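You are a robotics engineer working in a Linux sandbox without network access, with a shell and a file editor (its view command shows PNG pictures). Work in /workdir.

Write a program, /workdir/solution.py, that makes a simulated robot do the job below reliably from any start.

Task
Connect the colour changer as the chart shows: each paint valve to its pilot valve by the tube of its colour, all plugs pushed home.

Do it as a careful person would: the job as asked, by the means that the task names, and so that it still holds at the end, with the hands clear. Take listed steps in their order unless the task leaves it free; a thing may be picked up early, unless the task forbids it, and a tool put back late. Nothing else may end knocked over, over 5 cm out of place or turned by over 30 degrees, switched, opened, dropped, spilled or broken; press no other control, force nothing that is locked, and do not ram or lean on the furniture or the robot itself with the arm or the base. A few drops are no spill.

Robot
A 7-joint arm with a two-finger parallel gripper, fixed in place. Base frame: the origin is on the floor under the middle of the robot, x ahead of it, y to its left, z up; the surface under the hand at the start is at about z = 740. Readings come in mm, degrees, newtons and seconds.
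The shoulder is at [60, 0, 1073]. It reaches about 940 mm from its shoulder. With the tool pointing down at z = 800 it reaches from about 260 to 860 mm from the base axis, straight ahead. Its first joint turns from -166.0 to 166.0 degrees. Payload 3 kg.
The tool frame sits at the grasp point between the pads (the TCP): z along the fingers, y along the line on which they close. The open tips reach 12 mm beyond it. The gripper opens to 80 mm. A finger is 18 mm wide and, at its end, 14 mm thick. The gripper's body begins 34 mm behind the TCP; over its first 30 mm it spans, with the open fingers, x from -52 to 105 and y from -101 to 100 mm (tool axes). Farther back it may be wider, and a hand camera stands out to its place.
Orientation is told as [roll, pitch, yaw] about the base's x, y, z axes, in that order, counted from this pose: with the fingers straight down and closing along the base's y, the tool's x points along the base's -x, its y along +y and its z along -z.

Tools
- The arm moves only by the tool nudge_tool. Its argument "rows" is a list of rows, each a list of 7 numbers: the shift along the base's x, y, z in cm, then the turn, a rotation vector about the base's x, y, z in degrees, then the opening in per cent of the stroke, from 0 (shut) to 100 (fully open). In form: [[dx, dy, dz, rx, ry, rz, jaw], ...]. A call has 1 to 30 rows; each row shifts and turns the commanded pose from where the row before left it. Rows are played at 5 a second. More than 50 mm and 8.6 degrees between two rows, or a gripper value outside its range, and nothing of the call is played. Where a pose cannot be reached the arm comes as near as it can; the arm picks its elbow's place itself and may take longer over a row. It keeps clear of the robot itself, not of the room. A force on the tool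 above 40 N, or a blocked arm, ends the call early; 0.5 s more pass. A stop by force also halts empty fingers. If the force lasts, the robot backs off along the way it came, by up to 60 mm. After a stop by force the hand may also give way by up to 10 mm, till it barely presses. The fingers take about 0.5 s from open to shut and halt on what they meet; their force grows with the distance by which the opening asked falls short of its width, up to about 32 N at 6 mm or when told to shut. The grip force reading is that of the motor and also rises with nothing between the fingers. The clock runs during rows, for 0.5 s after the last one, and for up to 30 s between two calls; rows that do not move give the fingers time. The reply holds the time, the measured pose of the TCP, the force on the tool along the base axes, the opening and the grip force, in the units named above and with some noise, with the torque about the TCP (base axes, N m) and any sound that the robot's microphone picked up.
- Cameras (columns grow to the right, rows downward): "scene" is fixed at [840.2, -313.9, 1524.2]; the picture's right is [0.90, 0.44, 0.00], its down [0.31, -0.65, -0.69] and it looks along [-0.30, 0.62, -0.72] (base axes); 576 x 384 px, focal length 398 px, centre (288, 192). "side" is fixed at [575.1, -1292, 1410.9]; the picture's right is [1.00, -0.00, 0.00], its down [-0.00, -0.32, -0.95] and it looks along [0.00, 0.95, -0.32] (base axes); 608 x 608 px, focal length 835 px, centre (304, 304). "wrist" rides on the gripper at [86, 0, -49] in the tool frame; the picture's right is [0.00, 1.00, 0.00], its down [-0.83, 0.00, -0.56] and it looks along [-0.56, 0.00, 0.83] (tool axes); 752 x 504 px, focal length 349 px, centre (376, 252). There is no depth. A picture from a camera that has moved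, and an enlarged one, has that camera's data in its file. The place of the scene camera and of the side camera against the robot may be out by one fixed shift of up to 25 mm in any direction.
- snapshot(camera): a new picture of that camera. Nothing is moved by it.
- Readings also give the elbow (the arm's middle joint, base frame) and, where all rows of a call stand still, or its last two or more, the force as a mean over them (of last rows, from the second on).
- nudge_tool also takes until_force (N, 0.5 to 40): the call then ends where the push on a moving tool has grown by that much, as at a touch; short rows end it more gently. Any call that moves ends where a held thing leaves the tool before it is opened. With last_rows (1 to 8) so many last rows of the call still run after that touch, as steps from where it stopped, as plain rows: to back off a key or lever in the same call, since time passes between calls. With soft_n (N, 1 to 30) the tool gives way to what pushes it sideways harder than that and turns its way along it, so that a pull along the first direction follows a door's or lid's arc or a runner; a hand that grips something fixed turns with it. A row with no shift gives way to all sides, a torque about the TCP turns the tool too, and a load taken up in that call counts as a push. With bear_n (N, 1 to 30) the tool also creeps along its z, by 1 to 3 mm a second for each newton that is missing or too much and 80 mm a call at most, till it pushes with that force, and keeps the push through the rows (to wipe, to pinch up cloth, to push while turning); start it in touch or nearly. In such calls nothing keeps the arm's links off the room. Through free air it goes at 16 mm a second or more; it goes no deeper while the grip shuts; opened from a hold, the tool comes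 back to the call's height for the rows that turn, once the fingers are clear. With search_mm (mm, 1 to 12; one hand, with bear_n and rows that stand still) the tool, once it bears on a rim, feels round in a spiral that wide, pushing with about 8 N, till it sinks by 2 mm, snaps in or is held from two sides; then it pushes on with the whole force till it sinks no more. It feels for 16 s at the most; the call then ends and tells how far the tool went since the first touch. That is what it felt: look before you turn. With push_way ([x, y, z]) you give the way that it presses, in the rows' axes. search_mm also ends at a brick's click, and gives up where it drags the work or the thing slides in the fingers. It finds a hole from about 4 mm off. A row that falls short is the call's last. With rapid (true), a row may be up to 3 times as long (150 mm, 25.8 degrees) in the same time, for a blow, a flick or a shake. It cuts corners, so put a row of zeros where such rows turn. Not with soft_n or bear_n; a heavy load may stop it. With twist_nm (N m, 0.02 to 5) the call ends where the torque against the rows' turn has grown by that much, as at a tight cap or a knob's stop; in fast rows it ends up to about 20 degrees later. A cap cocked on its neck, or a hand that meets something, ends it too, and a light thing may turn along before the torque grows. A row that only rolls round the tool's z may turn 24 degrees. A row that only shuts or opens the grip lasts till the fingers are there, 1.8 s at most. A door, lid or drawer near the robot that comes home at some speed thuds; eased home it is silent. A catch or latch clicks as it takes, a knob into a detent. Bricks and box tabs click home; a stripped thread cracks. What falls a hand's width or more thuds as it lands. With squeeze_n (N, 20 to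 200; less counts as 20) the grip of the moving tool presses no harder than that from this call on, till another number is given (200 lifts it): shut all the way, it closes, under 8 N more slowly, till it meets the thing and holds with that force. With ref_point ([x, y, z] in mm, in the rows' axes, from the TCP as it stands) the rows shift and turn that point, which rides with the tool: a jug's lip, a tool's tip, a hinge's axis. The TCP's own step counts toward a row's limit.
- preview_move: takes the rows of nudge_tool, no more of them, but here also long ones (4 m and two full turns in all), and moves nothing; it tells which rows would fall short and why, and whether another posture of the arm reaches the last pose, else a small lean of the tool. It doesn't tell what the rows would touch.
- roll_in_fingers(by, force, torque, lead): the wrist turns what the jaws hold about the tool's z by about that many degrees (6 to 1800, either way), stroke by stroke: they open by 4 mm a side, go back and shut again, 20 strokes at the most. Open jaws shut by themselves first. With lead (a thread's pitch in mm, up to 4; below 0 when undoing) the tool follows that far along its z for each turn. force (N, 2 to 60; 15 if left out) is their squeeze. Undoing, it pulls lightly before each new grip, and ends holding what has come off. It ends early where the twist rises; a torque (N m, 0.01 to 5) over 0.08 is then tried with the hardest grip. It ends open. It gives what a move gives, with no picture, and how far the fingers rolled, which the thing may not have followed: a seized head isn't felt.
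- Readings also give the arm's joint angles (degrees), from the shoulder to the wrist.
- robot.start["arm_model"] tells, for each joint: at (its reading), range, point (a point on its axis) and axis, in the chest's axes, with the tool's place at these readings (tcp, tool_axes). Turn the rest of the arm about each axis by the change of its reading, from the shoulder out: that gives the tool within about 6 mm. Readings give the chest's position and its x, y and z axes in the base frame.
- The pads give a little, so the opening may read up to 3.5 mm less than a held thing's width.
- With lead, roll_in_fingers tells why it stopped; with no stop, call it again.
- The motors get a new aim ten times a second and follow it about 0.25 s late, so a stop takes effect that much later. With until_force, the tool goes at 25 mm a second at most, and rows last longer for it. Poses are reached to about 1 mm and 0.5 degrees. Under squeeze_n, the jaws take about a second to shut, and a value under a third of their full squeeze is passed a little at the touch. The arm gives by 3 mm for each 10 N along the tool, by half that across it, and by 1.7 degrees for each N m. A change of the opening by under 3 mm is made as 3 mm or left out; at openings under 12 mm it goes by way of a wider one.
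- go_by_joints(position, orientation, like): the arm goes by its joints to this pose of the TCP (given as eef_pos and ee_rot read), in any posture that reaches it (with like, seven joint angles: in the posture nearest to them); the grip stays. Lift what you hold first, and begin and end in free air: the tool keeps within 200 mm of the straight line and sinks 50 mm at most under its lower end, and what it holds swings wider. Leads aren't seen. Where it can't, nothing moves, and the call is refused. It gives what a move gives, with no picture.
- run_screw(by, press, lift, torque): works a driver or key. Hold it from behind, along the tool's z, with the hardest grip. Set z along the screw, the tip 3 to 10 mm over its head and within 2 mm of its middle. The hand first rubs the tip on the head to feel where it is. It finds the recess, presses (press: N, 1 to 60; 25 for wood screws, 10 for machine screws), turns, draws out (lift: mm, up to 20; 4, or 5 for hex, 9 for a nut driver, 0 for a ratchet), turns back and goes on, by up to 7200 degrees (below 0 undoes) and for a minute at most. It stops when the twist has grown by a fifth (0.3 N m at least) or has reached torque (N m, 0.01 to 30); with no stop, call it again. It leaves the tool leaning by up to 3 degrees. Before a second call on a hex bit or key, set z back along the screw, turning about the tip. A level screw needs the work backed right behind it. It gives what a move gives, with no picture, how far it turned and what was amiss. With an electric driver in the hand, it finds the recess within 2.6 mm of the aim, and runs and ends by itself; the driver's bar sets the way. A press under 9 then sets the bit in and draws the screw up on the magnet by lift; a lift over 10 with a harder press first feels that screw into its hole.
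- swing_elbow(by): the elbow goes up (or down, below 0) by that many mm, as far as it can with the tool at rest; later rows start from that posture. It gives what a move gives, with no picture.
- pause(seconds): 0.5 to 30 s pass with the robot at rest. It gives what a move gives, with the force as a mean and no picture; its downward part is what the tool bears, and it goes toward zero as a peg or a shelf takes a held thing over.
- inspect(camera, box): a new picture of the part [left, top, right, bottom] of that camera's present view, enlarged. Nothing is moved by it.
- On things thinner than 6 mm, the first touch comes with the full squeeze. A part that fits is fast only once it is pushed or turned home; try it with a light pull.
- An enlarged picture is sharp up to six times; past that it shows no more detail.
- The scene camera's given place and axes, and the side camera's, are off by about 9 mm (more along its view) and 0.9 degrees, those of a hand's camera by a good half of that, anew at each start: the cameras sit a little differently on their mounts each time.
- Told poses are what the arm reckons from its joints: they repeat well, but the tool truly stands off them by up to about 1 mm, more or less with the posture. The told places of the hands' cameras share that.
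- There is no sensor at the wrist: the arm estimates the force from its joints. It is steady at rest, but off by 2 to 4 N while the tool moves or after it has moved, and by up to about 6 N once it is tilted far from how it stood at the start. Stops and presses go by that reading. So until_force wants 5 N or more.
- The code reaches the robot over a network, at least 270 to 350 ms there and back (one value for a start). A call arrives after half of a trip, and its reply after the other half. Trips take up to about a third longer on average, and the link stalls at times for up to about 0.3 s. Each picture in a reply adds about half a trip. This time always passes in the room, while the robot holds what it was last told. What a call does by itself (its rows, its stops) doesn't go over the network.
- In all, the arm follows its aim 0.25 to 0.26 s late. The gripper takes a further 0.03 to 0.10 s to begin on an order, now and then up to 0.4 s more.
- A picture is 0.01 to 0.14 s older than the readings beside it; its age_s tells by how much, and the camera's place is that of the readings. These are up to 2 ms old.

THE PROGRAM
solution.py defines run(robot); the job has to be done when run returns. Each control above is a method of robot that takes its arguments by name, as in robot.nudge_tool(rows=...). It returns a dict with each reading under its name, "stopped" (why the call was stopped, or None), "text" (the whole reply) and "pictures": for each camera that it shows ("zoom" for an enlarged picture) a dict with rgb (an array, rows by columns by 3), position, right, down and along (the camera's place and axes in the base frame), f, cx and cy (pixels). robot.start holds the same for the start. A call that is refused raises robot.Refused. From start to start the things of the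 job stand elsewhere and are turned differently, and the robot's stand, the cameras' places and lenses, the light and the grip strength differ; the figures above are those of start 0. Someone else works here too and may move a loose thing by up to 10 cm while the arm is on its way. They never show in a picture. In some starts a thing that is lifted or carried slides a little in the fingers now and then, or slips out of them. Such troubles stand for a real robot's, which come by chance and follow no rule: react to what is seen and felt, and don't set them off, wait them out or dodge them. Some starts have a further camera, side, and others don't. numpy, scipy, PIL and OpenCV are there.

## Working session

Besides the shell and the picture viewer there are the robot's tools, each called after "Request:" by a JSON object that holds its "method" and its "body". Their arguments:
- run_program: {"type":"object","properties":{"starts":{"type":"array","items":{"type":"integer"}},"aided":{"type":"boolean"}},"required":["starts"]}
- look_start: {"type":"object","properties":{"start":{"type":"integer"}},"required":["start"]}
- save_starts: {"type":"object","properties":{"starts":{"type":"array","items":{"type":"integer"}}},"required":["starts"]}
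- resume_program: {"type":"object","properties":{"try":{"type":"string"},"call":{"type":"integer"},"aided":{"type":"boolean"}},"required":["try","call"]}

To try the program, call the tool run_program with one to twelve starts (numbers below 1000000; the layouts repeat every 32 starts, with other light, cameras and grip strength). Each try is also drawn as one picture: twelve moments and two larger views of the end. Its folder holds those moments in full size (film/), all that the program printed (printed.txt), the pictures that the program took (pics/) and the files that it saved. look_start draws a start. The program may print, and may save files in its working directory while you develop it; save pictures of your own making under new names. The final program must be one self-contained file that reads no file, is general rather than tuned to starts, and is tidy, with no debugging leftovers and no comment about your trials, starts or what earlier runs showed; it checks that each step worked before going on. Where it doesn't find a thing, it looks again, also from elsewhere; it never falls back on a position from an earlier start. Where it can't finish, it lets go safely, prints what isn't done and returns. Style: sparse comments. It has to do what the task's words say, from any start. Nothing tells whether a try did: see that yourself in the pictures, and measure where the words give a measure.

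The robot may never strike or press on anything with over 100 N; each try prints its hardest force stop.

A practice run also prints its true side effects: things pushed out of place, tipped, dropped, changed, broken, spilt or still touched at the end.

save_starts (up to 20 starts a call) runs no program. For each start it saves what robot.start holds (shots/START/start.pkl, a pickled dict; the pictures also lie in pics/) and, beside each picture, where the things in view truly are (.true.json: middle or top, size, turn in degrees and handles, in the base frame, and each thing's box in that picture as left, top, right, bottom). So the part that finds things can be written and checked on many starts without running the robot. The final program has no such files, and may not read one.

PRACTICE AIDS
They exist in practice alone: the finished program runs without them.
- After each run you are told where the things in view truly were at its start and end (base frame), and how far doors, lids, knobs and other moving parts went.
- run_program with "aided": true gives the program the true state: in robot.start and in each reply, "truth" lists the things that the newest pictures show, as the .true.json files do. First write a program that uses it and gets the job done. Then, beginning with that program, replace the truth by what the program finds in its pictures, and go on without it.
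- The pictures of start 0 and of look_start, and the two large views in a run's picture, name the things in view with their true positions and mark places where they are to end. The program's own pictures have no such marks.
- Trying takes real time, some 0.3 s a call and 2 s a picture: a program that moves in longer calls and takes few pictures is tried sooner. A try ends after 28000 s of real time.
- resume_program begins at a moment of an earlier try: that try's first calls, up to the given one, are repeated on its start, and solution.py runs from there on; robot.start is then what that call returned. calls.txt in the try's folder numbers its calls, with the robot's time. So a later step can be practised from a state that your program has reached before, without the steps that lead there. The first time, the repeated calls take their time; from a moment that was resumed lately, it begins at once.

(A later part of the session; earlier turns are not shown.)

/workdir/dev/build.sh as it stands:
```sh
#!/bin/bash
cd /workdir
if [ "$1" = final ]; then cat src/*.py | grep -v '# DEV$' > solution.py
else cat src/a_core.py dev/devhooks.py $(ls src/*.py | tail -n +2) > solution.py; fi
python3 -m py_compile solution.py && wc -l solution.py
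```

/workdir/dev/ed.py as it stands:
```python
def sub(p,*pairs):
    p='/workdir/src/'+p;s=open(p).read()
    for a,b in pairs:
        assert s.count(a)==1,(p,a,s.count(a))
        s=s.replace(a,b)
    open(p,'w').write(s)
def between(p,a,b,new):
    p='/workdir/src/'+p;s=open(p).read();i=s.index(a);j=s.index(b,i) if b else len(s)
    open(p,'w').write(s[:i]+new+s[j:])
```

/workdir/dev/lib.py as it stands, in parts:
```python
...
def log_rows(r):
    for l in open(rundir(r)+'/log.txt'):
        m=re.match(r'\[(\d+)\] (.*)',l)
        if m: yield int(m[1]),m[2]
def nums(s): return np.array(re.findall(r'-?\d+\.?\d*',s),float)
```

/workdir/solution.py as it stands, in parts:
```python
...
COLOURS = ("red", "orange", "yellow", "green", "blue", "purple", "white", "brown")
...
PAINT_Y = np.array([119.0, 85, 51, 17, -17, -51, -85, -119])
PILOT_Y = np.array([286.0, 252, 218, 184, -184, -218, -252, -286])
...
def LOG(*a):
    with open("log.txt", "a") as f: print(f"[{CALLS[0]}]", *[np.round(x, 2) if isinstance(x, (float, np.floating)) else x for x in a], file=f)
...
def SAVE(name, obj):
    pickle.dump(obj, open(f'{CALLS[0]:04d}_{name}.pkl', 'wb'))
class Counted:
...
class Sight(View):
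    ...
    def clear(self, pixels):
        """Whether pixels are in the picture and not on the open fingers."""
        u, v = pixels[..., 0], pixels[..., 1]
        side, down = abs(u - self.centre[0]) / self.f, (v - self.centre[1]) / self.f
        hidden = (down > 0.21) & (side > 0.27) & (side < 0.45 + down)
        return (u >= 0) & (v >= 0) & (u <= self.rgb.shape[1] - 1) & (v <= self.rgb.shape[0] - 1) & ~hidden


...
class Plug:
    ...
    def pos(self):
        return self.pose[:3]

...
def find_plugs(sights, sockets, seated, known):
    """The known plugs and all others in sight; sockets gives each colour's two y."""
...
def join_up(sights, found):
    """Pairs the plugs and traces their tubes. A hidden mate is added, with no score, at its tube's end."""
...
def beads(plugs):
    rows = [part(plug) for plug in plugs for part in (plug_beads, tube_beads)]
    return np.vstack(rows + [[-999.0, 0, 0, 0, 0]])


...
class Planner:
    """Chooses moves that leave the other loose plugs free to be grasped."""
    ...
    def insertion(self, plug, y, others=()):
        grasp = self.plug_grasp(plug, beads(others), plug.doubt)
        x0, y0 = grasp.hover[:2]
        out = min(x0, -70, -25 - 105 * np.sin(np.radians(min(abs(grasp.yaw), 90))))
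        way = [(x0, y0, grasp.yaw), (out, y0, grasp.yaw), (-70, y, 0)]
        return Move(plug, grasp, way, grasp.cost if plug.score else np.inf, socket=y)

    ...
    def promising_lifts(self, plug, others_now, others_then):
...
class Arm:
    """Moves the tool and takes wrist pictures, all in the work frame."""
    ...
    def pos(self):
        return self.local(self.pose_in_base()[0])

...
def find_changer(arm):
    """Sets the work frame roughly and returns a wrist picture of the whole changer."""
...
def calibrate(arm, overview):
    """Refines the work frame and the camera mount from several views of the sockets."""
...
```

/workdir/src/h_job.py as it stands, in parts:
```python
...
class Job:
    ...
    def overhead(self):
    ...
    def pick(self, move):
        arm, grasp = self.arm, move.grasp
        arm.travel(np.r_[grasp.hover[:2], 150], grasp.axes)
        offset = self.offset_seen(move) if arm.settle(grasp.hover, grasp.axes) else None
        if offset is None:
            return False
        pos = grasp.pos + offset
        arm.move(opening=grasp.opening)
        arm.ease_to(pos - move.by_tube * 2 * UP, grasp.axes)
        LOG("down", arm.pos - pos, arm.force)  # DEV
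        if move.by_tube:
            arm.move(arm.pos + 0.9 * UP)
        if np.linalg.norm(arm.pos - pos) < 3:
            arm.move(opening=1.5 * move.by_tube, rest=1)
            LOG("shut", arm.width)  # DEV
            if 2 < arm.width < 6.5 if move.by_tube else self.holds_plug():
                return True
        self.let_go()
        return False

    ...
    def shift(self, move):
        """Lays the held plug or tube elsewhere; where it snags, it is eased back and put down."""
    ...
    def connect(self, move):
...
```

```bash
cd /workdir && cat src/c_see.py src/c_socket.py src/d_chart.py
```

```text
def colour_planes(rgb, grey):
    """Brightness and the two chroma components, balanced so that `grey` is neutral."""
    r, g, b = np.moveaxis(rgb.astype(np.float32) * np.float32(grey.mean() / grey), -1, 0)
    return (r + g + b) / 3, r - (g + b) / 2, (g - b) * np.float32(0.866)


def neutral_of(rgb):
    pixels = rgb[::4, ::4].reshape(-1, 3).astype(float)
    low, high = pixels.min(1), pixels.max(1)
    pixels = pixels[(low > 50) & (high < 245) & (low > 0.72 * high)]
    return np.median(pixels / pixels.mean(1, keepdims=True), 0) if len(pixels) > 50 else np.ones(3)


class Sight(View):
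    """A wrist view with a soft mask (0 to 255) for each tube colour and for brass."""

    BANDS = {"red": (-25, 12), "orange": (12, 38), "brown": (10, 35), "yellow": (42, 75),
             "brass": (33, 68), "green": (90, 175), "blue": (190, 243), "purple": (247, 315)}

    def __init__(self, picture, frame, mount):
        super().__init__(picture, frame, mount)
        self.light, self.a, self.b = colour_planes(self.rgb, neutral_of(self.rgb))
        a, b = blur(self.a, 0.6), blur(self.b, 0.6)
        hue, chroma = np.degrees(np.arctan2(b, a)), np.hypot(a, b)
        hue -= 9 * blur(ramp(self.rgb[..., 0].astype(np.float32), 246, 254), 0.8)
        small = cv2.medianBlur(self.light[::3, ::3].clip(0, 255).astype(np.uint8), 21)
        ground = np.maximum(cv2.resize(small, hue.shape[::-1]).astype(np.float32), 60)
        tinted = ramp(chroma / (self.light + 40), 0.10, 0.24)
        masks = {name: tinted * ramp(abs(wrap(hue - (lo + hi) / 2)) - (hi - lo) / 2, 2, -2)
                 for name, (lo, hi) in self.BANDS.items()}
        level = (ground + np.percentile(ground, 70)) / 2
        pale = blur(self.light, 0.7)
        vivid = cv2.dilate((1.25 * chroma + 0.4 * pale) * masks["orange"], np.ones((5, 5))) / level
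        masks["orange"] *= ramp(vivid, 0.74, 0.86)
        masks["brown"] *= ramp(vivid, 0.92, 0.80)
        masks["white"] = (1 - tinted) * ramp(pale / np.maximum(ground, level).clip(0, 225), 1.02, 1.12)
        self.masks = {name: np.uint8(255 * mask) for name, mask in masks.items()}
        self.ridges = {colour: np.uint8(blur(self.masks[colour], 1.6)) for colour in COLOURS}

    def contrast(self, name, pixels):
        """Values that are higher on the named material than around it."""
        if name == "white":
            return lookup(self.light, pixels)
        hue = np.radians(np.mean(self.BANDS[name]))
        return lookup(self.a, pixels) * np.cos(hue) + lookup(self.b, pixels) * np.sin(hue)

    def clear(self, pixels):
        """Whether pixels are in the picture and not on the open fingers."""
        u, v = pixels[..., 0], pixels[..., 1]
        side, down = abs(u - self.centre[0]) / self.f, (v - self.centre[1]) / self.f
        hidden = (down > 0.21) & (side > 0.27) & (side < 0.45 + down)
        return (u >= 0) & (v >= 0) & (u <= self.rgb.shape[1] - 1) & (v <= self.rgb.shape[0] - 1) & ~hidden


class Probe:
    """Reads pictures at points in space, as a mean over the sights that show each point."""

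    def __init__(self, sights, points):
        self.sights = sights
        self.pixels = [sight.project(points).astype(np.float32) for sight in sights]
        seen = [sight.clear(pixels) for sight, pixels in zip(sights, self.pixels)]
        self.count = sum(seen)
        self.weights = [np.float32(ok / np.maximum(self.count, 1.5) / 255) for ok in seen]

    def mean(self, images):
        return sum(lookup(image, pixels) * weight
                   for image, pixels, weight in zip(images, self.pixels, self.weights))

    def mask(self, name):
        return self.mean(sight.masks[name] for sight in self.sights)


class Plug:
    """pose: the barrel's middle (x, y, z), then the pin's yaw and pitch; under: the colours across its tube."""

    def __init__(self, colour, pose):
        self.colour, self.pose = colour, np.array(pose, float)
        self.score, self.doubt, self.tube = 0.0, 0.0, np.zeros((0, 3))
        self.socket = self.mate = None
        self.under = set()

    @property
    def pos(self):
        return self.pose[:3]

    @property
    def axis(self):
        return heading(*self.pose[3:])

    def along(self, distances):
        return self.pos + np.multiply.outer(distances, self.axis)


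def plug_axes(pose):
    axis, side = heading(*pose[3:]), heading(pose[3] + 90)
    return np.stack([axis, side, heading(pose[3], pose[4] + 90)], 1)


def plug_outline(view, pose, pin=True):
    """Visible outline of each part: plug-frame points, picture normals, part, whether on the barrel."""
    axes = plug_axes(pose)
    eye = (view.pos - pose[:3]) @ axes

    def seen(points):
        return view.project(points @ axes.T + pose[:3])

    def surface(s, radius, angle):
        return np.stack(np.broadcast_arrays(s, radius * np.cos(angle), radius * np.sin(angle)), -1)

    facing, apart = np.arctan2(eye[2], eye[1]), np.hypot(*eye[1:])
    outlines, hulls = [], []
    for rear, front, r0, r1 in PLUG_PARTS:
        r_at_eye = r0 + (r1 - r0) * (eye[0] - rear) / (front - rear)
        limb = np.arccos(np.clip(r_at_eye / apart, -1, 1))
        angles = np.linspace(-np.pi, np.pi, int(5 * r1), endpoint=False)
        points, beside, rims = [], [], []
        for s, radius, cap_shows in ((rear, r0, eye[0] < rear), (front, r1, eye[0] > front)):
            edge = facing + angles[(abs(angles) < limb) != cap_shows]
            points.append(surface(s, radius, edge))
            beside.append(surface(s, radius, edge + 0.01))
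            rims.append(surface(s, radius, angles))
        share = np.arange(1.5, front - rear - 1, 2.5) / (front - rear)
        for side in (-limb, limb) if 0 < limb < np.pi else ():
            for line, t in ((points, share), (beside, share + 0.01)):
                line.append(surface(rear + t * (front - rear), r0 + t * (r1 - r0), facing + side))
        points, rims = np.vstack(points), seen(np.vstack(rims))
        normals = unit(seen(np.vstack(beside)) - seen(points))[:, ::-1] * [1, -1]
        normals *= np.sign(((seen(points) - rims.mean(0)) * normals).sum(1, keepdims=True))
        outlines.append((points, normals))
        hulls.append(cv2.convexHull(rims.astype(np.float32)))

    nearest = 0 if eye[0] > PLUG_SHOULDER else 2 if eye[0] < -PLUG_SHOULDER else 1
    result = []
    for part, (points, normals) in enumerate(outlines):
        inside = np.array([[cv2.pointPolygonTest(hull, tuple(uv), False) > 0 for hull in hulls]
                           for uv in seen(points) + normals])
        show = ~inside[:, abs(np.arange(3) - nearest) < abs(part - nearest)].any(1)
        show &= (points[:, 0] > PLUG_TAIL + 0.1) & (pin | (points[:, 0] < PLUG_SHOULDER - 3))
        result.append((points[show], normals[show], np.full(show.sum(), part), inside[show].any(1)))
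    return [np.concatenate(column) for column in zip(*result)]


def edge_profiles(sight, colour, pose, offsets, pin):
    """How strongly the picture steps down across the plug's outline, at offsets in mm."""
    points, normals, part, inner = plug_outline(sight, pose, pin)
    pixels = sight.project(points @ plug_axes(pose).T + pose[:3])
    scale = sight.f / ((pose[:3] - sight.pos) @ sight.axes[:, 2])
    lines = pixels[:, None] + scale * offsets[:, None] * normals[:, None]
    lines = lines.clip(0, np.array(sight.light.shape[::-1]) - 1)
    own, brass = sight.contrast(colour, lines), sight.contrast("brass", lines)
    profile = np.where((part == 1)[:, None], own, brass)
    distinct = colour not in ("orange", "yellow", "brown")
    profile[inner] = distinct * (2 * profile - own - brass)[inner]
    spacing = offsets[1] - offsets[0]
    sigma = max(0.8 / scale, 0.12)
    steps = -2.5 * sigma / spacing * ndimage.gaussian_filter1d(profile, sigma / spacing, order=1)
    return points, normals, pixels, scale, steps


def fit_plug(sights, colour, pose, doubt, reaches=(3.0, 2.0, 1.5), pin=True):
    """Pulls the plug's outline onto edges; doubt(pose) gives the residuals of what is expected."""
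    support = 0.0
    for reach in reaches:
        offsets = np.linspace(-reach - 1, reach + 1, 61)
        found = []
        for sight in sights:
            points, normals, pixels, scale, steps = edge_profiles(sight, colour, pose, offsets, pin)
            best = (steps * np.exp(-0.3 * (offsets / reach) ** 4)).argmax(1)
            weight = ramp(steps[np.arange(len(best)), best], 4, 20)
            target = pixels + scale * offsets[best, None] * normals
            found.append((sight, points, normals * (weight / scale)[:, None], target, weight))

        def misfit(x, found=found):
            axes = plug_axes(x)
            errors = [((sight.project(points @ axes.T + x[:3]) - target) * pull).sum(1)
                      for sight, points, pull, target, _ in found]
            return np.concatenate(errors + [doubt(x)])

        fit = least_squares(misfit, pose, loss="cauchy", f_scale=reach / 3, max_nfev=8)
        weights = np.concatenate([item[-1] for item in found])
        pose, support = fit.x, np.mean(weights * (abs(fit.fun[:len(weights)]) < weights * reach / 2))
    return pose, support


def plug_score(sights, colour, poses):
    """How well the masks match plugs at these poses, 1 at best."""
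    poses = np.asarray(poses)[..., None, :]
    axis, side = heading(poses[..., 3], poses[..., 4]), heading(poses[..., 3] + 90)

    def share(name, spots):
        s, t = np.array(spots, float).T[:, :, None]
        points = poses[..., :3] + s * axis + t * side
        return Probe(sights, points).mask(name).mean(-1)

    barrel = share(colour, [(s, t) for s in (-9, -3, 3, 9) for t in (-4.5, 0, 4.5)])
    around = share(colour, [(s, t * u) for s, t in ((-19, 8), (-7, 10), (7, 10), (20, 7)) for u in (-1, 1)])
    pin, ferrule = share("brass", [(19, 0), (23, 0)]), share("brass", [(-16, 0), (-19, 0)])
    tube = share(colour, [(-27, 0), (-31, 0), (-35, 0)]) - share(colour, [(30, 0), (34, 0)])
    return 0.45 * (barrel - around) + 0.2 * (pin + ferrule) + 0.15 * tube


def lying(pose):
    return [0.03 * (pose[2] - PLUG_R), 0.03 * pose[4], min(pose[2] - PLUG_R + 2, 0)]


def overlap(one, other):
    a, b = (plug.along(np.arange(-12, 13, 3.0)) * [1, 1, 0.5] for plug in (one, other))
    return np.linalg.norm(a[:, None] - b, axis=-1).min() < 6


def trace_tube(sights, plug, length, goal=None):
    """Follows a tube from its plug by a beam search for a smooth line that all sights agree on."""
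    images = [sight.ridges[plug.colour] for sight in sights]
    bends = np.array([(yaw, pitch) for yaw in (-24, -14, -7, -2, 2, 7, 14, 24) for pitch in (-9, -3, 0, 3, 9)])
    effort = (bends[:, 0] / 40) ** 2 + (bends[:, 1] / 30) ** 2
    paths = plug.along(np.array([[PLUG_TAIL]]))
    angles, costs = np.array([[plug.pose[3] + 180, -plug.pose[4]]]), np.zeros(1)
    for left in np.arange(length - TUBE_STEP, -1, -TUBE_STEP):
        turned = angles[:, None] + bends
        tips = paths[:, -1:] + TUBE_STEP * heading(turned[..., 0], turned[..., 1])
        cost = costs[:, None] + effort + 1 - Probe(sights, tips).mean(images)
        cost += 0.3 * np.maximum(1 - tips[..., 2], 0) + 0.001 * tips[..., 2] + 2 * (changer_height(tips) > 0)
        rank = cost if goal is None else cost + 0.2 * np.maximum(
            np.linalg.norm(tips - goal, axis=-1) - left - 12, 0)
        order = rank.ravel().argsort()[:1000]
        tips, turned = tips.reshape(-1, 3)[order], turned.reshape(-1, 2)[order]
        cells = np.rint(np.c_[tips / [1.5, 1.5, 2], turned / 10]) @ 1000.0 ** np.arange(5)
        keep = np.sort(np.unique(cells, return_index=True)[1])[:90]
        paths = np.concatenate([paths[order[keep] // len(bends)], tips[keep, None]], 1)
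        angles, costs = turned[keep], cost.ravel()[order[keep]]
    return paths[0], Probe(sights, paths[0]).mean(images)


def judged_plug(sights, colour, pose):
    """A loose plug fitted from a rough pose, scored by masks, edges and the tube behind it."""
    pose, support = fit_plug(sights, colour, pose, lying)
    plug = Plug(colour, pose)
    backing = trace_tube(sights, plug, 45)[1][2:].mean()
    plug.score = 0.4 * plug_score(sights, colour, pose) + 0.35 * support + 0.25 * backing
    plug.info = (plug_score(sights, colour, pose), support, backing)  # DEV
    return plug


def find_loose(sights, levels, colour, known):
    """The plugs of a colour that are not among the known ones."""
    wanted = 2 - sum(plug.colour == colour for plug in known)
    spots = []
    for points, probe, by_brass in levels if wanted else ():
        thick = blur(probe.mask(colour) ** 2, 2) * by_brass
        for i, j in np.argwhere((thick > 0.2) & (thick == cv2.dilate(thick, np.ones((9, 9))))):
            spots.append((thick[i, j], *points[i, j]))
    tries = np.array([[x, y, 0, yaw, 0] for x in range(-6, 7, 2) for y in range(-6, 7, 2)
                      for yaw in range(-180, 180, 12)])
    rough = []
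    for _, *place in sorted(spots, reverse=True)[:14]:
        near = [sight for sight in sights if sight.clear(sight.project(np.array(place)))]
        if len(near) > 1:
            poses = tries + np.r_[place, 0, 0]
            scores = plug_score(near, colour, poses)
            rough.append((scores.max(), poses[scores.argmax()], near))
    plugs = []
    for score, pose, near in sorted(rough, key=lambda item: -item[0])[:8]:
        sure = [plug for plug in plugs if plug.score > 0.72]
        if score < 0.35 or len(sure) >= wanted:
            break
        if any(overlap(Plug(colour, pose), other) for other in known + sure):
            continue
        plug = judged_plug(near, colour, pose)
        if plug.score < 0.78:
            plug = max(plug, judged_plug(near, colour, pose + [0, 0, 0, 180, 0]), key=lambda p: p.score)
        plug.pose[3] = wrap(plug.pose[3])
        if plug.score > 0.5 and not any(overlap(plug, other) and other.score >= plug.score
                                        for other in known + plugs):
            plugs = [other for other in plugs if not overlap(plug, other)] + [plug]
    return sorted(plugs, key=lambda plug: -plug.score)[:wanted]


def seat(y):
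    return np.array([-PLUG_SHOULDER, y, SOCKET_Z, 0, 0])


def find_seated(sights, colour, y, expected):
    """The plug of that colour in the socket at y, if there is one."""
    plug = Plug(colour, seat(y))
    plug.score, plug.socket = 1.0, y
    near = [sight for sight in sights if sight.clear(sight.project(plug.pos))]
    share = Probe(near, grid([-20, -15, -10], [y - 3, y + 3], SOCKET_Z)).mask(colour).mean() if near else 0
    if expected and share < 0.5: LOG("weak seated", colour, y, share)  # DEV
    if expected or share < 0.3:
        return plug if expected and share > 0.15 else None
    plug.pose, support = fit_plug(near, colour, seat(y), lambda pose: (pose - seat(y)) * [0.02, 0.3, 0.5, 0.1, 0.2],
                                  pin=False)
    ferrule = Probe(near, plug.along(np.array([-16.0, -19]))).mask("brass").mean()
    return plug if support > 0.35 and ferrule > 0.3 and (abs(plug.pose - seat(y)) < IN_SOCKET).all() else None


def find_plugs(sights, sockets, seated, known):
    """The known plugs and all others in sight; sockets gives each colour's two y."""
    known = list(known)
    for colour, ys in sockets.items():
        for y in ys:
            if all(plug.socket != y for plug in known) and sum(plug.colour == colour for plug in known) < 2:
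                known += filter(None, [find_seated(sights, colour, y, y in seated)])
    levels = []
    for z in (PLUG_R, 17, 28, SOCKET_Z) if len(known) < len(SOCKET_Y) else ():
        points = grid(np.arange(-340, 120, 2.0), np.arange(-600, 600, 2.0), z)
        probe = Probe(sights, points)
        by_brass = ramp(cv2.dilate(probe.mask("brass"), np.ones((21, 21))), 0.2, 0.6)
        levels.append((points, probe, by_brass * (changer_height(points) == 0)))
    loose = [plug for colour in COLOURS for plug in find_loose(sights, levels, colour, known)]
    for plug in sorted(loose, key=lambda plug: -plug.score):
        if not any(overlap(plug, other) for other in known):
            plug.socket = next((y for y in sockets[plug.colour]
                                if (abs(plug.pose - seat(y)) < IN_SOCKET).all()), None)
            known.append(plug)
    return known


def lying_across(sights, plug, plugs):
    """The colours that hide this plug's tube where they cross it."""
    line = resample(plug.tube, 5 * len(plug.tube))
    for other in plugs:
        near = line[cdist(line[:, :2], other.tube[:, :2]).min(1) < 8]
        if other.colour != plug.colour and len(near):
            probe = Probe(sights, near)
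            hidden = np.minimum(probe.mask(other.colour), 1 - probe.mask(plug.colour))
            if (hidden - 0.15).clip(0).sum() > 1:
                yield other.colour


def join_up(sights, found):
    """Pairs the plugs and traces their tubes. A hidden mate is added, with no score, at its tube's end."""
    plugs, full = list(found), int(TUBE_LENGTH / TUBE_STEP) + 1
    for plug in found:
        plug.mate = next((p for p in found if p.colour == plug.colour and p is not plug), None)
        plug.tube = None
    for plug in found:
        if plug.tube is not None:
            continue
        goal = plug.mate and plug.mate.along(PLUG_TAIL)
        line, backing = trace_tube(sights, plug, TUBE_LENGTH, goal)
        seen = ndimage.uniform_filter1d(backing, 7) > 0.25
        seen[:4] = True
        plug.tube = line[np.logical_and.accumulate(seen)]
        if plug.mate is None:
            yaw = yaw_of(plug.tube[-1] - plug.tube[-4])
            end = plug.tube[-1] + (TUBE_STEP * (full - len(plug.tube)) - PLUG_TAIL) * heading(yaw)
            plug.mate = Plug(plug.colour, [*end[:2], PLUG_R, yaw, 0])
            plug.mate.mate, plug.mate.tube = plug, plug.mate.along(np.array([PLUG_TAIL]))
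            plugs.append(plug.mate)
        elif seen.all() and np.linalg.norm(line[-1] - goal) < 12:
            plug.mate.tube = np.vstack([goal, line[-2::-1]])
    for plug in plugs:
        plug.under = plug.mate.under = plug.under.union(lying_across(sights, plug, plugs))
    return plugs


def find_arc(view, image, centre, span, reach, shade):
    """Where a round pattern, shade(radius), best matches an upright strip: its contrast and its middle."""
    def strip(margin):
        return grid(0, cell * np.arange(-20 - margin // 2, 21 + margin // 2),
                    cell * np.arange(round(span[0] / cell) - margin, round(span[1] / cell) + margin))

    cell = 0.2
    template = blur(shade(np.linalg.norm(strip(0), axis=-1)), 1.5)
    patch = view.sample(image, centre + strip(round(reach / cell)))
    scores = cv2.matchTemplate(patch, template, cv2.TM_CCOEFF)
    score, shift = peak(scores * (1 - 0.3 * np.linspace(-1, 1, scores.shape[1]) ** 2))
    return score / (template.size * template.var()), centre + np.r_[0, shift * cell]


def find_held(view, expected, y):
    """The held plug and the socket's hole, from a close view between the shut fingers."""
    rgb, socket = blur(view.rgb, 1), np.array([0, y, SOCKET_Z])
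    brass = (rgb[..., 0] - rgb[..., 2]) / (rgb[..., 0] + 20)
    ring, hole = find_arc(view, brass, socket, (-9.5, 8), 3, lambda r: (r > 5.75) & (r < 8.5))
    hole = hole if ring > 0.25 else socket
    face = np.median(view.sample(rgb, hole + [[0, 0, -9.5], [0, -3, -9], [0, 3, -9], [0, -5, 0], [0, 5, 0]]), 0)
    solid = ramp(np.linalg.norm(rgb - face, axis=-1), 15, 45)
    half = np.array([PLUG_SHOULDER, 0, 0])
    edge, front = find_arc(view, solid, expected + half, (5.2, 7.4), 5, lambda r: r < 6.4)
    groove = cv2.morphologyEx(np.log(rgb.max(-1) + 10), cv2.MORPH_BLACKHAT, np.ones((25, 1)))
    band, rear = find_arc(view, groove, expected - half, (3, 7), 3.2, lambda r: abs(r - 4.9) < 0.6)
    LOG("held", "ring", ring, hole - socket, "front", edge, front - expected, "rear", band, rear - expected)  # DEV
    front = front if edge > 0.5 else expected + half
    rear = rear if band > 0.05 else expected - half
    return Plug(None, [*(front + rear) / 2, 0, np.degrees((front - rear)[2] / (2 * PLUG_SHOULDER))]), hole


def glyph(ink):
    """The largest blob of an ink picture, centred and scaled to one height."""
    count, labels, stats, _ = cv2.connectedComponentsWithStats((ink > 0.5).astype(np.uint8))
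    if count < 2:
        return np.zeros(32 * 32)
    index = 1 + stats[1:, 4].argmax()
    left, top, width, height, _ = stats[index]
    ink = ink * cv2.dilate((labels == index).astype(np.uint8), np.ones((5, 5)))
    span = np.linspace(-0.6, 0.6, 32)
    places = np.meshgrid(left - 0.5 + (0.5 + span) * width, top - 0.5 + (0.5 + span) * height)
    shape = blur(lookup(ink, np.stack(places, -1)), 1.3).ravel()
    return unit(shape - shape.mean())


def pilot_digits(views):
    """The digit on each pilot valve's label, from the view that faces it best."""
    digits = []
    for y in PILOT_Y:
        points = grid(0, y - np.arange(-9, 9, 0.25), LABEL_Z - np.arange(-7, 7, 0.25)).swapaxes(0, 1)
        usable = [view for view in views if view.clear(view.project(points)).all()]
        if not usable:
            return None
        view = max(usable, key=lambda v: -v.pos[0] / np.linalg.norm(v.pos - points[0, 0]) ** 2)
        light = view.sample(view.light, points)
        digits.append(glyph(ramp(light, *np.percentile(light, [70, 5]))))
    return np.array(digits)


def number_boxes(light, plain):
    """The chart's dark squares as (middle, glyph), gathered over several levels of darkness."""
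    shade = light / np.maximum(blur(cv2.dilate(blur(light, 4), np.ones((91, 91))), 15), 1)
    found = []
    for level in (0.55, 0.47, 0.4, 0.33, 0.63, 0.7):
        dark = ndimage.binary_fill_holes((shade < level) & plain).astype(np.uint8)
        dark = cv2.morphologyEx(dark, cv2.MORPH_OPEN, np.ones((35, 35)))
        count, labels, stats, middles = cv2.connectedComponentsWithStats(dark)
        for index in range(1, count):
            width, height, area = stats[index, 2:]
            square = 58 < width < 110 and 58 < height < 115 and area > 0.85 * width * height
            if square and middles[index, 1] < 595 and all(abs(middles[index] - old).max() > 50 for old, _ in found):
                inner = cv2.erode((labels == index).astype(np.uint8), np.ones((9, 9)))
                low, high = np.percentile(shade[inner > 0], [25, 95])
                ink = ramp((shade - low) / (high - low + 1e-6), 0.15, 0.85) * inner
                if high > 1.5 * low and 0.1 < ink.sum() / area < 0.45:
                    found.append((middles[index], glyph(ink)))
    return found


def read_chart(sight, digits):
    """For each colour the index of its pilot valve, or None where the chart is not clear."""
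    y, up = np.meshgrid(np.arange(320, -320, -0.5), np.arange(340, 10, -0.5))
    points = np.stack([98 + up * np.sin(np.pi / 6), y, up * np.cos(np.pi / 6)], -1)
    found = number_boxes(sight.sample(sight.light, points), sight.sample(np.hypot(sight.a, sight.b), points) < 22)
    if len(found) < len(COLOURS):
        return None
    boxes, shapes = map(np.array, zip(*found))
    likeness = digits @ shapes.T
    every, matches = linear_sum_assignment(-likeness)
    boxes = boxes[matches]
    columns = boxes[boxes[:, 0].argsort()].reshape(2, -1, 2).mean(1)
    spread = grid([-9, 0, 9], [-9, 0, 9], 0).reshape(-1, 3)[:, :2]
    discs = lookup(points, boxes[:, None] - 0.67 * (columns[1] - columns[0]) + spread)
    value, a, b = (sight.sample(plane, discs).mean(1) for plane in (sight.light, sight.a, sight.b))
    hue, chroma = np.degrees(np.arctan2(b, a)), np.hypot(a, b)
    unlike = [abs(wrap(hue - centre)) / 30 + ramp(chroma, 40, 15) for centre in HUES.values()]
    unlike = np.array(unlike + [4 * chroma / (value + 1), unlike[1] + chroma / 150])
    pilots = linear_sum_assignment(unlike)[1]
    LOG("chart", len(found), pilots + 1, likeness[every, matches] * 100, unlike[every, pilots])  # DEV
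    if likeness[every, matches].min() < 0.6 or unlike[every, pilots].max() > 1.2:
        return None
    return dict(zip(COLOURS, pilots))
```

```bash
cd /workdir/dev && cat > t25.py <<'E'
from lib import *
rows=[]
for d in sorted(glob.glob('/workdir/runs/01[123]_start*')):
    r=os.path.basename(d); cur=None
    for n,l in log_rows(r):
        if l.startswith('PICK ') and 'FAILED' not in l: cur=dict(r=r,n=n,miss=0,fail=0,down=None,cost=nums(l)[-1]); rows.append(cur)
        elif l.startswith('DRAG'): cur=None
        elif cur is not None:
            if l.startswith('down'): cur['down']=nums(l)
            if l.startswith('MISS'): cur['miss']+=1
            if 'FAILED' in l: cur['fail']=l
            if l.startswith('ROCK'): cur['fail']='rock'
rows=[c for c in rows if c['down'] is not None]
z=np.array([c['down'][2] for c in rows]); print(len(z),np.percentile(z,[0,5,50,90,95,99,100]))
for c in rows:
    if c['down'][2]>1.0 or c['miss'] or c['fail']: print(c)
E
python3 t25.py
```

```text
354 [-1.  -0.5  0.1  0.7  1.   1.3  6.4]
{'r': '011_start34', 'n': 181, 'miss': 4, 'fail': 0, 'down': array([-0.6,  0.4, -0. , -1. ,  1.3, -0.6]), 'cost': np.float64(0.32)}
{'r': '011_start34', 'n': 643, 'miss': 0, 'fail': 0, 'down': array([ 0.6,  0.1,  1.1, -0.1, -0.4,  0.1]), 'cost': np.float64(0.46)}
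{'r': '011_start35', 'n': 224, 'miss': 3, 'fail': 0, 'down': array([-0.4, -0.3, -0.4,  0.6, -0.8, -1. ]), 'cost': np.float64(0.03)}
{'r': '011_start35', 'n': 429, 'miss': 3, 'fail': 0, 'down': array([ 0.4,  0.1,  0.3,  0.7, -1.7, -1.6]), 'cost': np.float64(0.51)}
{'r': '011_start35', 'n': 578, 'miss': 4, 'fail': 0, 'down': array([ 0.2,  0. , -0.9,  0.2, -0.8, -0.1]), 'cost': np.float64(0.33)}
{'r': '011_start39', 'n': 820, 'miss': 0, 'fail': 0, 'down': array([-0.1, -0.2,  1.1,  1.3,  0.3,  1.8]), 'cost': np.float64(0.42)}
{'r': '012_start11284', 'n': 611, 'miss': 0, 'fail': 'rock', 'down': array([-0.2, -0.4, -1. , -0.1, -0.4,  0.4]), 'cost': np.float64(0.51)}
{'r': '012_start2057', 'n': 742, 'miss': 0, 'fail': 0, 'down': array([-0.3,  0.7,  1.4, -5.6,  1.9,  4.2]), 'cost': np.float64(0.47)}
{'r': '012_start4107', 'n': 931, 'miss': 0, 'fail': 'rock', 'down': array([ 0.7, -0.2, -0.9,  0.7, -0.6,  0.6]), 'cost': np.float64(0.64)}
{'r': '012_start7183', 'n': 526, 'miss': 0, 'fail': 0, 'down': array([-0.8, -0. ,  1.1, -1.4, -0.7,  2.5]), 'cost': np.float64(3.4)}
{'r': '012_start9233', 'n': 100, 'miss': 0, 'fail': 0, 'down': array([-0.8, -0.7,  1.1, -3.6, -0.2,  4.2]), 'cost': np.float64(0.01)}
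{'r': '012_start9233', 'n': 171, 'miss': 0, 'fail': 0, 'down': array([-0. , -0.1,  1.4, -2.1,  0.5,  3.8]), 'cost': np.float64(0.0)}
{'r': '012_start9233', 'n': 275, 'miss': 0, 'fail': 0, 'down': array([ 0.5, -0.5,  1.3, -2.1,  1.6,  4.1]), 'cost': np.float64(0.03)}
{'r': '012_start9233', 'n': 310, 'miss': 0, 'fail': 0, 'down': array([-0.1, -0.1,  1.2,  1.4,  0.7,  2.9]), 'cost': np.float64(0.07)}
{'r': '012_start9233', 'n': 386, 'miss': 0, 'fail': 0, 'down': array([ 0.6, -0.6,  1.1, -1.7, -0.4,  4.4]), 'cost': np.float64(0.45)}
{'r': '012_start9233', 'n': 533, 'miss': 0, 'fail': 0, 'down': array([-0.4,  0.5,  1.1, -2.5,  2.8,  3.7]), 'cost': np.float64(0.08)}
{'r': '013_start17197', 'n': 230, 'miss': 0, 'fail': 0, 'down': array([-0.6,  0.2,  1.1,  0.1,  1.2,  0.8]), 'cost': np.float64(0.05)}
{'r': '013_start20755', 'n': 234, 'miss': 0, 'fail': 'PICK FAILED', 'down': array([-4.1,  2.2,  6.4, -0.6, -0.4,  2.3]), 'cost': np.float64(2.49)}
{'r': '013_start21942', 'n': 427, 'miss': 0, 'fail': 'rock', 'down': array([-0.3,  0.7,  0.2, -0.6, -2.1,  1.6]), 'cost': np.float64(0.71)}
{'r': '013_start23127', 'n': 271, 'miss': 9, 'fail': 'ENTER FAILED 11.5 None', 'down': array([ 0.2, -0.3,  2.2, -2.2, -3.5,  4. ]), 'cost': np.float64(2.99)}
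{'r': '013_start24312', 'n': 399, 'miss': 0, 'fail': 'rock', 'down': array([ 0.2, -0.6,  0.2,  1.6, -0.7,  1.4]), 'cost': np.float64(0.56)}
{'r': '013_start25498', 'n': 99, 'miss': 0, 'fail': 'rock', 'down': array([ 0.4,  0.5, -0.1, -0.1,  2.5, -0.6]), 'cost': np.float64(0.36)}
```

```bash
cd /workdir/dev && python3 - <<'E'
from ed import *
s=open('/workdir/src/h_job.py').read()
if 'arm.pos[2] < pos[2] + 1.8' not in s:
    sub('h_job.py',("        if np.linalg.norm(arm.pos - pos) < 3:\n","        if np.linalg.norm(arm.pos - pos) < 3 and (move.socket is None or arm.pos[2] < pos[2] + 1.8):\n"))
E
cat > exp2.py <<'E'


def look(job):
    sights = job.overhead()
    found = find_plugs(sights, job.sockets, job.seated, [])
    plugs = join_up(sights, found)
    job.seated = {plug.socket for plug in found} - {None}
    SAVE("survey", (job.arm.frame, job.arm.mount, [(p.colour, p.pose, p.tube, p.socket, p.score, p.under) for p in plugs]))
    LOG("survey", len(found))
    return plugs

def run(robot):
    robot = Counted(robot)
    arm = Arm(robot); job = Job(arm)
    calibrate(arm, find_changer(arm))
    job.sockets = {c: (PAINT_Y[i], PILOT_Y[n - 1]) for i, (c, n) in enumerate(zip(COLOURS, (2, 4, 1, 3, 7, 5, 8, 6)))}
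    P = Planner(arm, job.sockets); done = []
    all_handles = P.lifting_handles
    for kind in ("plug", "bow", "plug", "insert", "unplug", None):
        plugs = look(job)
        if done: LOG("result", [p.pose for p in plugs if p.colour == done[-1]])
        if kind is None: break
        def others(p): return [q for q in plugs if q.colour != p.colour]
        def crowd(p): return (cdist(p.tube[:, :2], beads(others(p))[:, :2]).min(1) < 8).sum()
        if kind == "insert":
            moves = [P.insertion(p, y, others(p)) for p in plugs if p.colour not in done for y in job.sockets[p.colour]]
            move = min(moves, key=lambda m: m.cost + abs(m.socket - m.plug.pos[1]) / 200)
            done.append(move.plug.colour)
            LOG("PICK", move.plug.colour, move.plug.pose, "to", move.socket)
            if job.pick(move): job.connect(move)
            continue
        P.lifting_handles = lambda plug, o: [h for h in all_handles(plug, o) if kind == "unplug" or (h[4] is None) == (kind == "plug")]
        if kind == "unplug": cands = [p for p in plugs if p.socket is None and p.mate.socket is not None]
        else: cands = sorted([p for p in plugs if p.colour not in done and len(p.tube) > 34], key=lambda p: -crowd(p))
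        for plug in cands:
            ms = P.promising_lifts(plug, others(plug), others(plug))
            if ms and ms[0].grasp.cost < 2.5: break
        else: continue
        move = ms[0]; done.append(plug.colour)
        LOG("predict", *[p.pose for p in move.after])
        LOG("LIFT", kind, plug.colour, move.plug.pose, "to", move.way[-1], move.grasp.pos, move.grasp.yaw, move.grasp.lean, "cost", move.cost)
        if not job.pick(move): LOG("PICK FAILED"); continue
        job.shift(move)
        LOG("heard", arm.heard); arm.heard.clear()
E
./build.sh && cp ../solution.py ../dev/solution_dev_latest.py && cat exp2.py >> ../solution.py && python3 -m py_compile ../solution.py && echo ok
```

```text
1679 solution.py
ok
```

Request:
{"method": "run_program", "body": {"starts": [23127,24312,4107,11284,27,28]}}

```text
start 23127: the program ran to its end; ended at 571 s after 253 calls; force stops 0; side effects: none; picture: runs/015_start23127/film.png
truly, at the start (base frame, mm): red tube middle [298.0, 703.0, 743.0]; red plug middle [324.0, 813.0, 746.0], turned -26.0 degrees; red plug middle [368.0, 792.0, 746.0], turned -26.0 degrees; orange tube middle [289.0, 483.0, 743.0]; orange plug middle [338.0, 586.0, 746.0], turned -38.0 degrees; orange plug middle [376.0, 556.0, 746.0], turned -38.0 degrees; yellow tube middle [382.0, 445.0, 744.0]; yellow plug middle [451.0, 544.0, 746.0], turned -44.0 degrees; yellow plug middle [469.0, 501.0, 746.0], turned -40.0 degrees; green tube middle [418.0, 393.0, 744.0]; green plug middle [493.0, 464.0, 746.0], turned -63.0 degrees; green plug middle [530.0, 438.0, 746.0], turned -59.0 degrees; blue tube middle [565.0, 261.0, 743.0]; blue plug middle [569.0, 375.0, 746.0], turned -14.0 degrees; blue plug middle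 [615.0, 363.0, 746.0], turned -14.0 degrees; purple tube middle [665.0, 233.0, 744.0]
truly, at the end (base frame, mm): red tube middle [298.0, 703.0, 743.0]; red plug middle [324.0, 813.0, 746.0], turned -26.0 degrees; red plug middle [368.0, 792.0, 746.0], turned -26.0 degrees; orange tube middle [289.0, 483.0, 743.0]; orange plug middle [338.0, 586.0, 746.0], turned -38.0 degrees; orange plug middle [376.0, 556.0, 746.0], turned -38.0 degrees; yellow tube middle [382.0, 441.0, 743.0]; yellow plug middle [449.0, 543.0, 747.0], turned -42.0 degrees; yellow plug middle [483.0, 482.0, 747.0], turned -50.0 degrees; green tube middle [384.0, 370.0, 749.0]; green plug middle [451.0, 450.0, 751.0], turned -35.0 degrees; green plug middle [518.0, 350.0, 747.0], turned -85.0 degrees; blue tube middle [506.0, 280.0, 743.0]; blue plug middle [616.0, 379.0, 747.0], turned -49.0 degrees; blue plug middle [590.0, 177.0, 747.0], turned -113.0 degrees; purple tube middle [677.0, 159.0, 750.0]

start 24312: the program ran to its end; ended at 610 s after 260 calls; force stops 0; side effects: none; picture: runs/015_start24312/film.png
truly, at the start (base frame, mm): red tube middle [269.0, 490.0, 743.0]; red plug middle [296.0, 600.0, 746.0], turned -26.0 degrees; red plug middle [339.0, 579.0, 746.0], turned -26.0 degrees; orange tube middle [288.0, 302.0, 742.0]; orange plug middle [372.0, 377.0, 746.0], turned -60.0 degrees; orange plug middle [396.0, 336.0, 746.0], turned -60.0 degrees; yellow tube middle [445.0, 329.0, 744.0]; yellow plug middle [489.0, 428.0, 746.0], turned -37.0 degrees; yellow plug middle [512.0, 421.0, 747.0], turned -25.0 degrees; green tube middle [484.0, 308.0, 744.0]; green plug middle [585.0, 375.0, 746.0], turned -63.0 degrees; green plug middle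 [587.0, 328.0, 746.0], turned -64.0 degrees; blue tube middle [568.0, 190.0, 743.0]; blue plug middle [624.0, 289.0, 746.0], turned -42.0 degrees; blue plug middle [660.0, 257.0, 746.0], turned -42.0 degrees; purple tube middle [567.0, 91.0, 744.0]
truly, at the end (base frame, mm): red tube middle [271.0, 455.0, 747.0]; red plug middle [273.0, 577.0, 747.0], turned -8.0 degrees; red plug middle [336.0, 542.0, 748.0], turned -18.0 degrees; orange tube middle [289.0, 299.0, 742.0]; orange plug middle [371.0, 375.0, 747.0], turned -56.0 degrees; orange plug middle [396.0, 336.0, 747.0], turned -60.0 degrees; yellow tube middle [476.0, 324.0, 743.0]; yellow plug middle [465.0, 438.0, 748.0], turned -169.0 degrees; yellow plug middle [482.0, 425.0, 747.0], turned 165.0 degrees; green tube middle [234.0, 466.0, 743.0]; green plug middle [355.0, 528.0, 747.0], turned -68.0 degrees; green plug middle [297.0, 341.0, 750.0], turned -139.0 degrees; blue tube middle [488.0, 227.0, 745.0]; blue plug middle [580.0, 344.0, 747.0], turned -45.0 degrees; blue plug middle [588.0, 131.0, 747.0], turned -111.0 degrees; purple tube middle [245.0, 528.0, 747.0]

start 4107: the program ran to its end; ended at 598 s after 254 calls; force stops 0; side effects: none; picture: runs/015_start4107/film.png
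truly, at the start (base frame, mm): red tube middle [299.0, 518.0, 744.0]; red plug middle [316.0, 636.0, 746.0], turned -19.0 degrees; red plug middle [357.0, 608.0, 746.0], turned -17.0 degrees; orange tube middle [342.0, 468.0, 744.0]; orange plug middle [381.0, 571.0, 746.0], turned -34.0 degrees; orange plug middle [422.0, 551.0, 746.0], turned -34.0 degrees; yellow tube middle [408.0, 437.0, 744.0]; yellow plug middle [472.0, 532.0, 746.0], turned -46.0 degrees; yellow plug middle [503.0, 494.0, 747.0], turned -48.0 degrees; green tube middle [438.0, 415.0, 743.0]; green plug middle [546.0, 457.0, 746.0], turned -82.0 degrees; green plug middle [548.0, 409.0, 746.0], turned -75.0 degrees; blue tube middle [579.0, 280.0, 746.0]; blue plug middle [630.0, 382.0, 746.0], turned -35.0 degrees; blue plug middle [663.0, 352.0, 746.0], turned -41.0 degrees; purple tube middle [605.0, 210.0, 744.0]
truly, at the end (base frame, mm): red tube middle [301.0, 514.0, 743.0]; red plug middle [315.0, 635.0, 747.0], turned -15.0 degrees; red plug middle [367.0, 598.0, 747.0], turned -20.0 degrees; orange tube middle [376.0, 371.0, 745.0]; orange plug middle [292.0, 448.0, 751.0], turned 29.0 degrees; orange plug middle [379.0, 494.0, 748.0], turned 7.0 degrees; yellow tube middle [407.0, 438.0, 743.0]; yellow plug middle [472.0, 532.0, 747.0], turned -46.0 degrees; yellow plug middle [504.0, 494.0, 747.0], turned -49.0 degrees; green tube middle [540.0, 261.0, 747.0]; green plug middle [454.0, 347.0, 747.0], turned 19.0 degrees; green plug middle [605.0, 383.0, 747.0], turned -22.0 degrees; blue tube middle [561.0, 209.0, 743.0]; blue plug middle [592.0, 311.0, 748.0], turned 169.0 degrees; blue plug middle [624.0, 299.0, 747.0], turned 139.0 degrees; purple tube middle [225.0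, 567.0, 743.0]

start 11284: the program ran to its end; ended at 624 s after 263 calls; force stops 0; side effects: none; picture: runs/015_start11284/film.png
truly, at the start (base frame, mm): red tube middle [262.0, 554.0, 743.0]; red plug middle [338.0, 637.0, 746.0], turned -55.0 degrees; red plug middle [366.0, 598.0, 746.0], turned -55.0 degrees; orange tube middle [330.0, 288.0, 743.0]; orange plug middle [392.0, 382.0, 746.0], turned -45.0 degrees; orange plug middle [417.0, 358.0, 746.0], turned -40.0 degrees; yellow tube middle [384.0, 445.0, 743.0]; yellow plug middle [426.0, 551.0, 746.0], turned -34.0 degrees; yellow plug middle [466.0, 524.0, 746.0], turned -34.0 degrees; green tube middle [419.0, 286.0, 743.0]; green plug middle [493.0, 372.0, 746.0], turned -57.0 degrees; green plug middle [522.0, 334.0, 746.0], turned -52.0 degrees; blue tube middle [498.0, 217.0, 743.0]; blue plug middle [567.0, 307.0, 746.0], turned -50.0 degrees; blue plug middle [598.0, 270.0, 746.0], turned -50.0 degrees; purple tube middle [545.0, 132.0, 743.0]
truly, at the end (base frame, mm): red tube middle [262.0, 554.0, 743.0]; red plug middle [338.0, 637.0, 746.0], turned -55.0 degrees; red plug middle [366.0, 598.0, 746.0], turned -55.0 degrees; orange tube middle [670.0, -17.0, 743.0]; orange plug middle [767.0, 40.0, 747.0], turned -87.0 degrees; orange plug middle [788.0, -77.0, 747.0], turned -102.0 degrees; yellow tube middle [384.0, 445.0, 743.0]; yellow plug middle [426.0, 551.0, 746.0], turned -34.0 degrees; yellow plug middle [466.0, 524.0, 747.0], turned -34.0 degrees; green tube middle [447.0, 280.0, 744.0]; green plug middle [398.0, 388.0, 747.0], turned -4.0 degrees; green plug middle [549.0, 374.0, 747.0], turned -41.0 degrees; blue tube middle [498.0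, 217.0, 743.0]; blue plug middle [567.0, 307.0, 747.0], turned -50.0 degrees; blue plug middle [598.0, 270.0, 746.0], turned -50.0 degrees; purple tube middle [543.0, 131.0, 743.0]

start 27: the program ran to its end; ended at 584 s after 253 calls; force stops 0; side effects: none; picture: runs/015_start27/film.png
truly, at the start (base frame, mm): red tube middle [267.0, 656.0, 743.0]; red plug middle [292.0, 767.0, 746.0], turned -25.0 degrees; red plug middle [335.0, 746.0, 746.0], turned -25.0 degrees; orange tube middle [247.0, 577.0, 744.0]; orange plug middle [326.0, 657.0, 747.0], turned -57.0 degrees; orange plug middle [354.0, 616.0, 746.0], turned -58.0 degrees; yellow tube middle [286.0, 335.0, 743.0]; yellow plug middle [350.0, 429.0, 746.0], turned -47.0 degrees; yellow plug middle [383.0, 394.0, 746.0], turned -47.0 degrees; green tube middle [329.0, 451.0, 747.0]; green plug middle [371.0, 555.0, 746.0], turned -35.0 degrees; green plug middle [411.0, 528.0, 746.0], turned -35.0 degrees; blue tube middle [420.0, 395.0, 743.0]; blue plug middle [493.0, 487.0, 746.0], turned -68.0 degrees; blue plug middle [511.0, 442.0, 746.0], turned -68.0 degrees; purple tube middle [492.0, 245.0, 743.0]
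truly, at the end (base frame, mm): red tube middle [263.0, 658.0, 743.0]; red plug middle [292.0, 767.0, 747.0], turned -25.0 degrees; red plug middle [335.0, 745.0, 747.0], turned -28.0 degrees; orange tube middle [296.0, 454.0, 743.0]; orange plug middle [330.0, 561.0, 747.0], turned -37.0 degrees; orange plug middle [397.0, 523.0, 747.0], turned -43.0 degrees; yellow tube middle [286.0, 335.0, 743.0]; yellow plug middle [350.0, 429.0, 747.0], turned -47.0 degrees; yellow plug middle [383.0, 394.0, 746.0], turned -47.0 degrees; green tube middle [250.0, 568.0, 744.0]; green plug middle [115.0, 545.0, 747.0], turned 90.0 degrees; green plug middle [201.0, 686.0, 747.0], turned 44.0 degrees; blue tube middle [450.0, 254.0, 744.0]; blue plug middle [395.0, 362.0, 747.0], turned -18.0 degrees; blue plug middle [532.0, 349.0, 747.0], turned -43.0 degrees; purple tube middle [611.0, 112.0, 744.0]

start 28: the program ran to its end; ended at 602 s after 256 calls; force stops 0; side effects: none; picture: runs/015_start28/film.png
truly, at the start (base frame, mm): red tube middle [216.0, 398.0, 743.0]; red plug middle [300.0, 473.0, 746.0], turned -60.0 degrees; red plug middle [324.0, 431.0, 746.0], turned -60.0 degrees; orange tube middle [303.0, 304.0, 742.0]; orange plug middle [385.0, 382.0, 746.0], turned -59.0 degrees; orange plug middle [410.0, 341.0, 747.0], turned -58.0 degrees; yellow tube middle [425.0, 346.0, 743.0]; yellow plug middle [497.0, 433.0, 746.0], turned -51.0 degrees; yellow plug middle [527.0, 396.0, 746.0], turned -51.0 degrees; green tube middle [513.0, 194.0, 743.0]; green plug middle [524.0, 307.0, 746.0], turned -18.0 degrees; green plug middle [570.0, 292.0, 746.0], turned -18.0 degrees; blue tube middle [576.0, 225.0, 743.0]; blue plug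 middle [624.0, 330.0, 746.0], turned -66.0 degrees; blue plug middle [643.0, 286.0, 746.0], turned -66.0 degrees; purple tube middle [665.0, 151.0, 743.0]
truly, at the end (base frame, mm): red tube middle [338.0, 412.0, 748.0]; red plug middle [370.0, 521.0, 747.0], turned -40.0 degrees; red plug middle [443.0, 474.0, 747.0], turned -41.0 degrees; orange tube middle [305.0, 306.0, 742.0]; orange plug middle [385.0, 383.0, 746.0], turned -60.0 degrees; orange plug middle [404.0, 358.0, 746.0], turned -51.0 degrees; yellow tube middle [412.0, 169.0, 674.0]; yellow plug middle [406.0, 157.0, 500.0], turned 52.0 degrees; yellow plug middle [498.0, 273.0, 747.0], turned -59.0 degrees; green tube middle [254.0, 466.0, 743.0]; green plug middle [348.0, 556.0, 747.0], turned -62.0 degrees; green plug middle [369.0, 410.0, 747.0], turned -102.0 degrees; blue tube middle [576.0, 225.0, 743.0]; blue plug middle [624.0, 330.0, 747.0], turned -66.0 degrees; blue plug middle [643.0, 286.0, 747.0], turned -66.0 degrees; purple tube middle [665.0, 151.0, 743.0]
```

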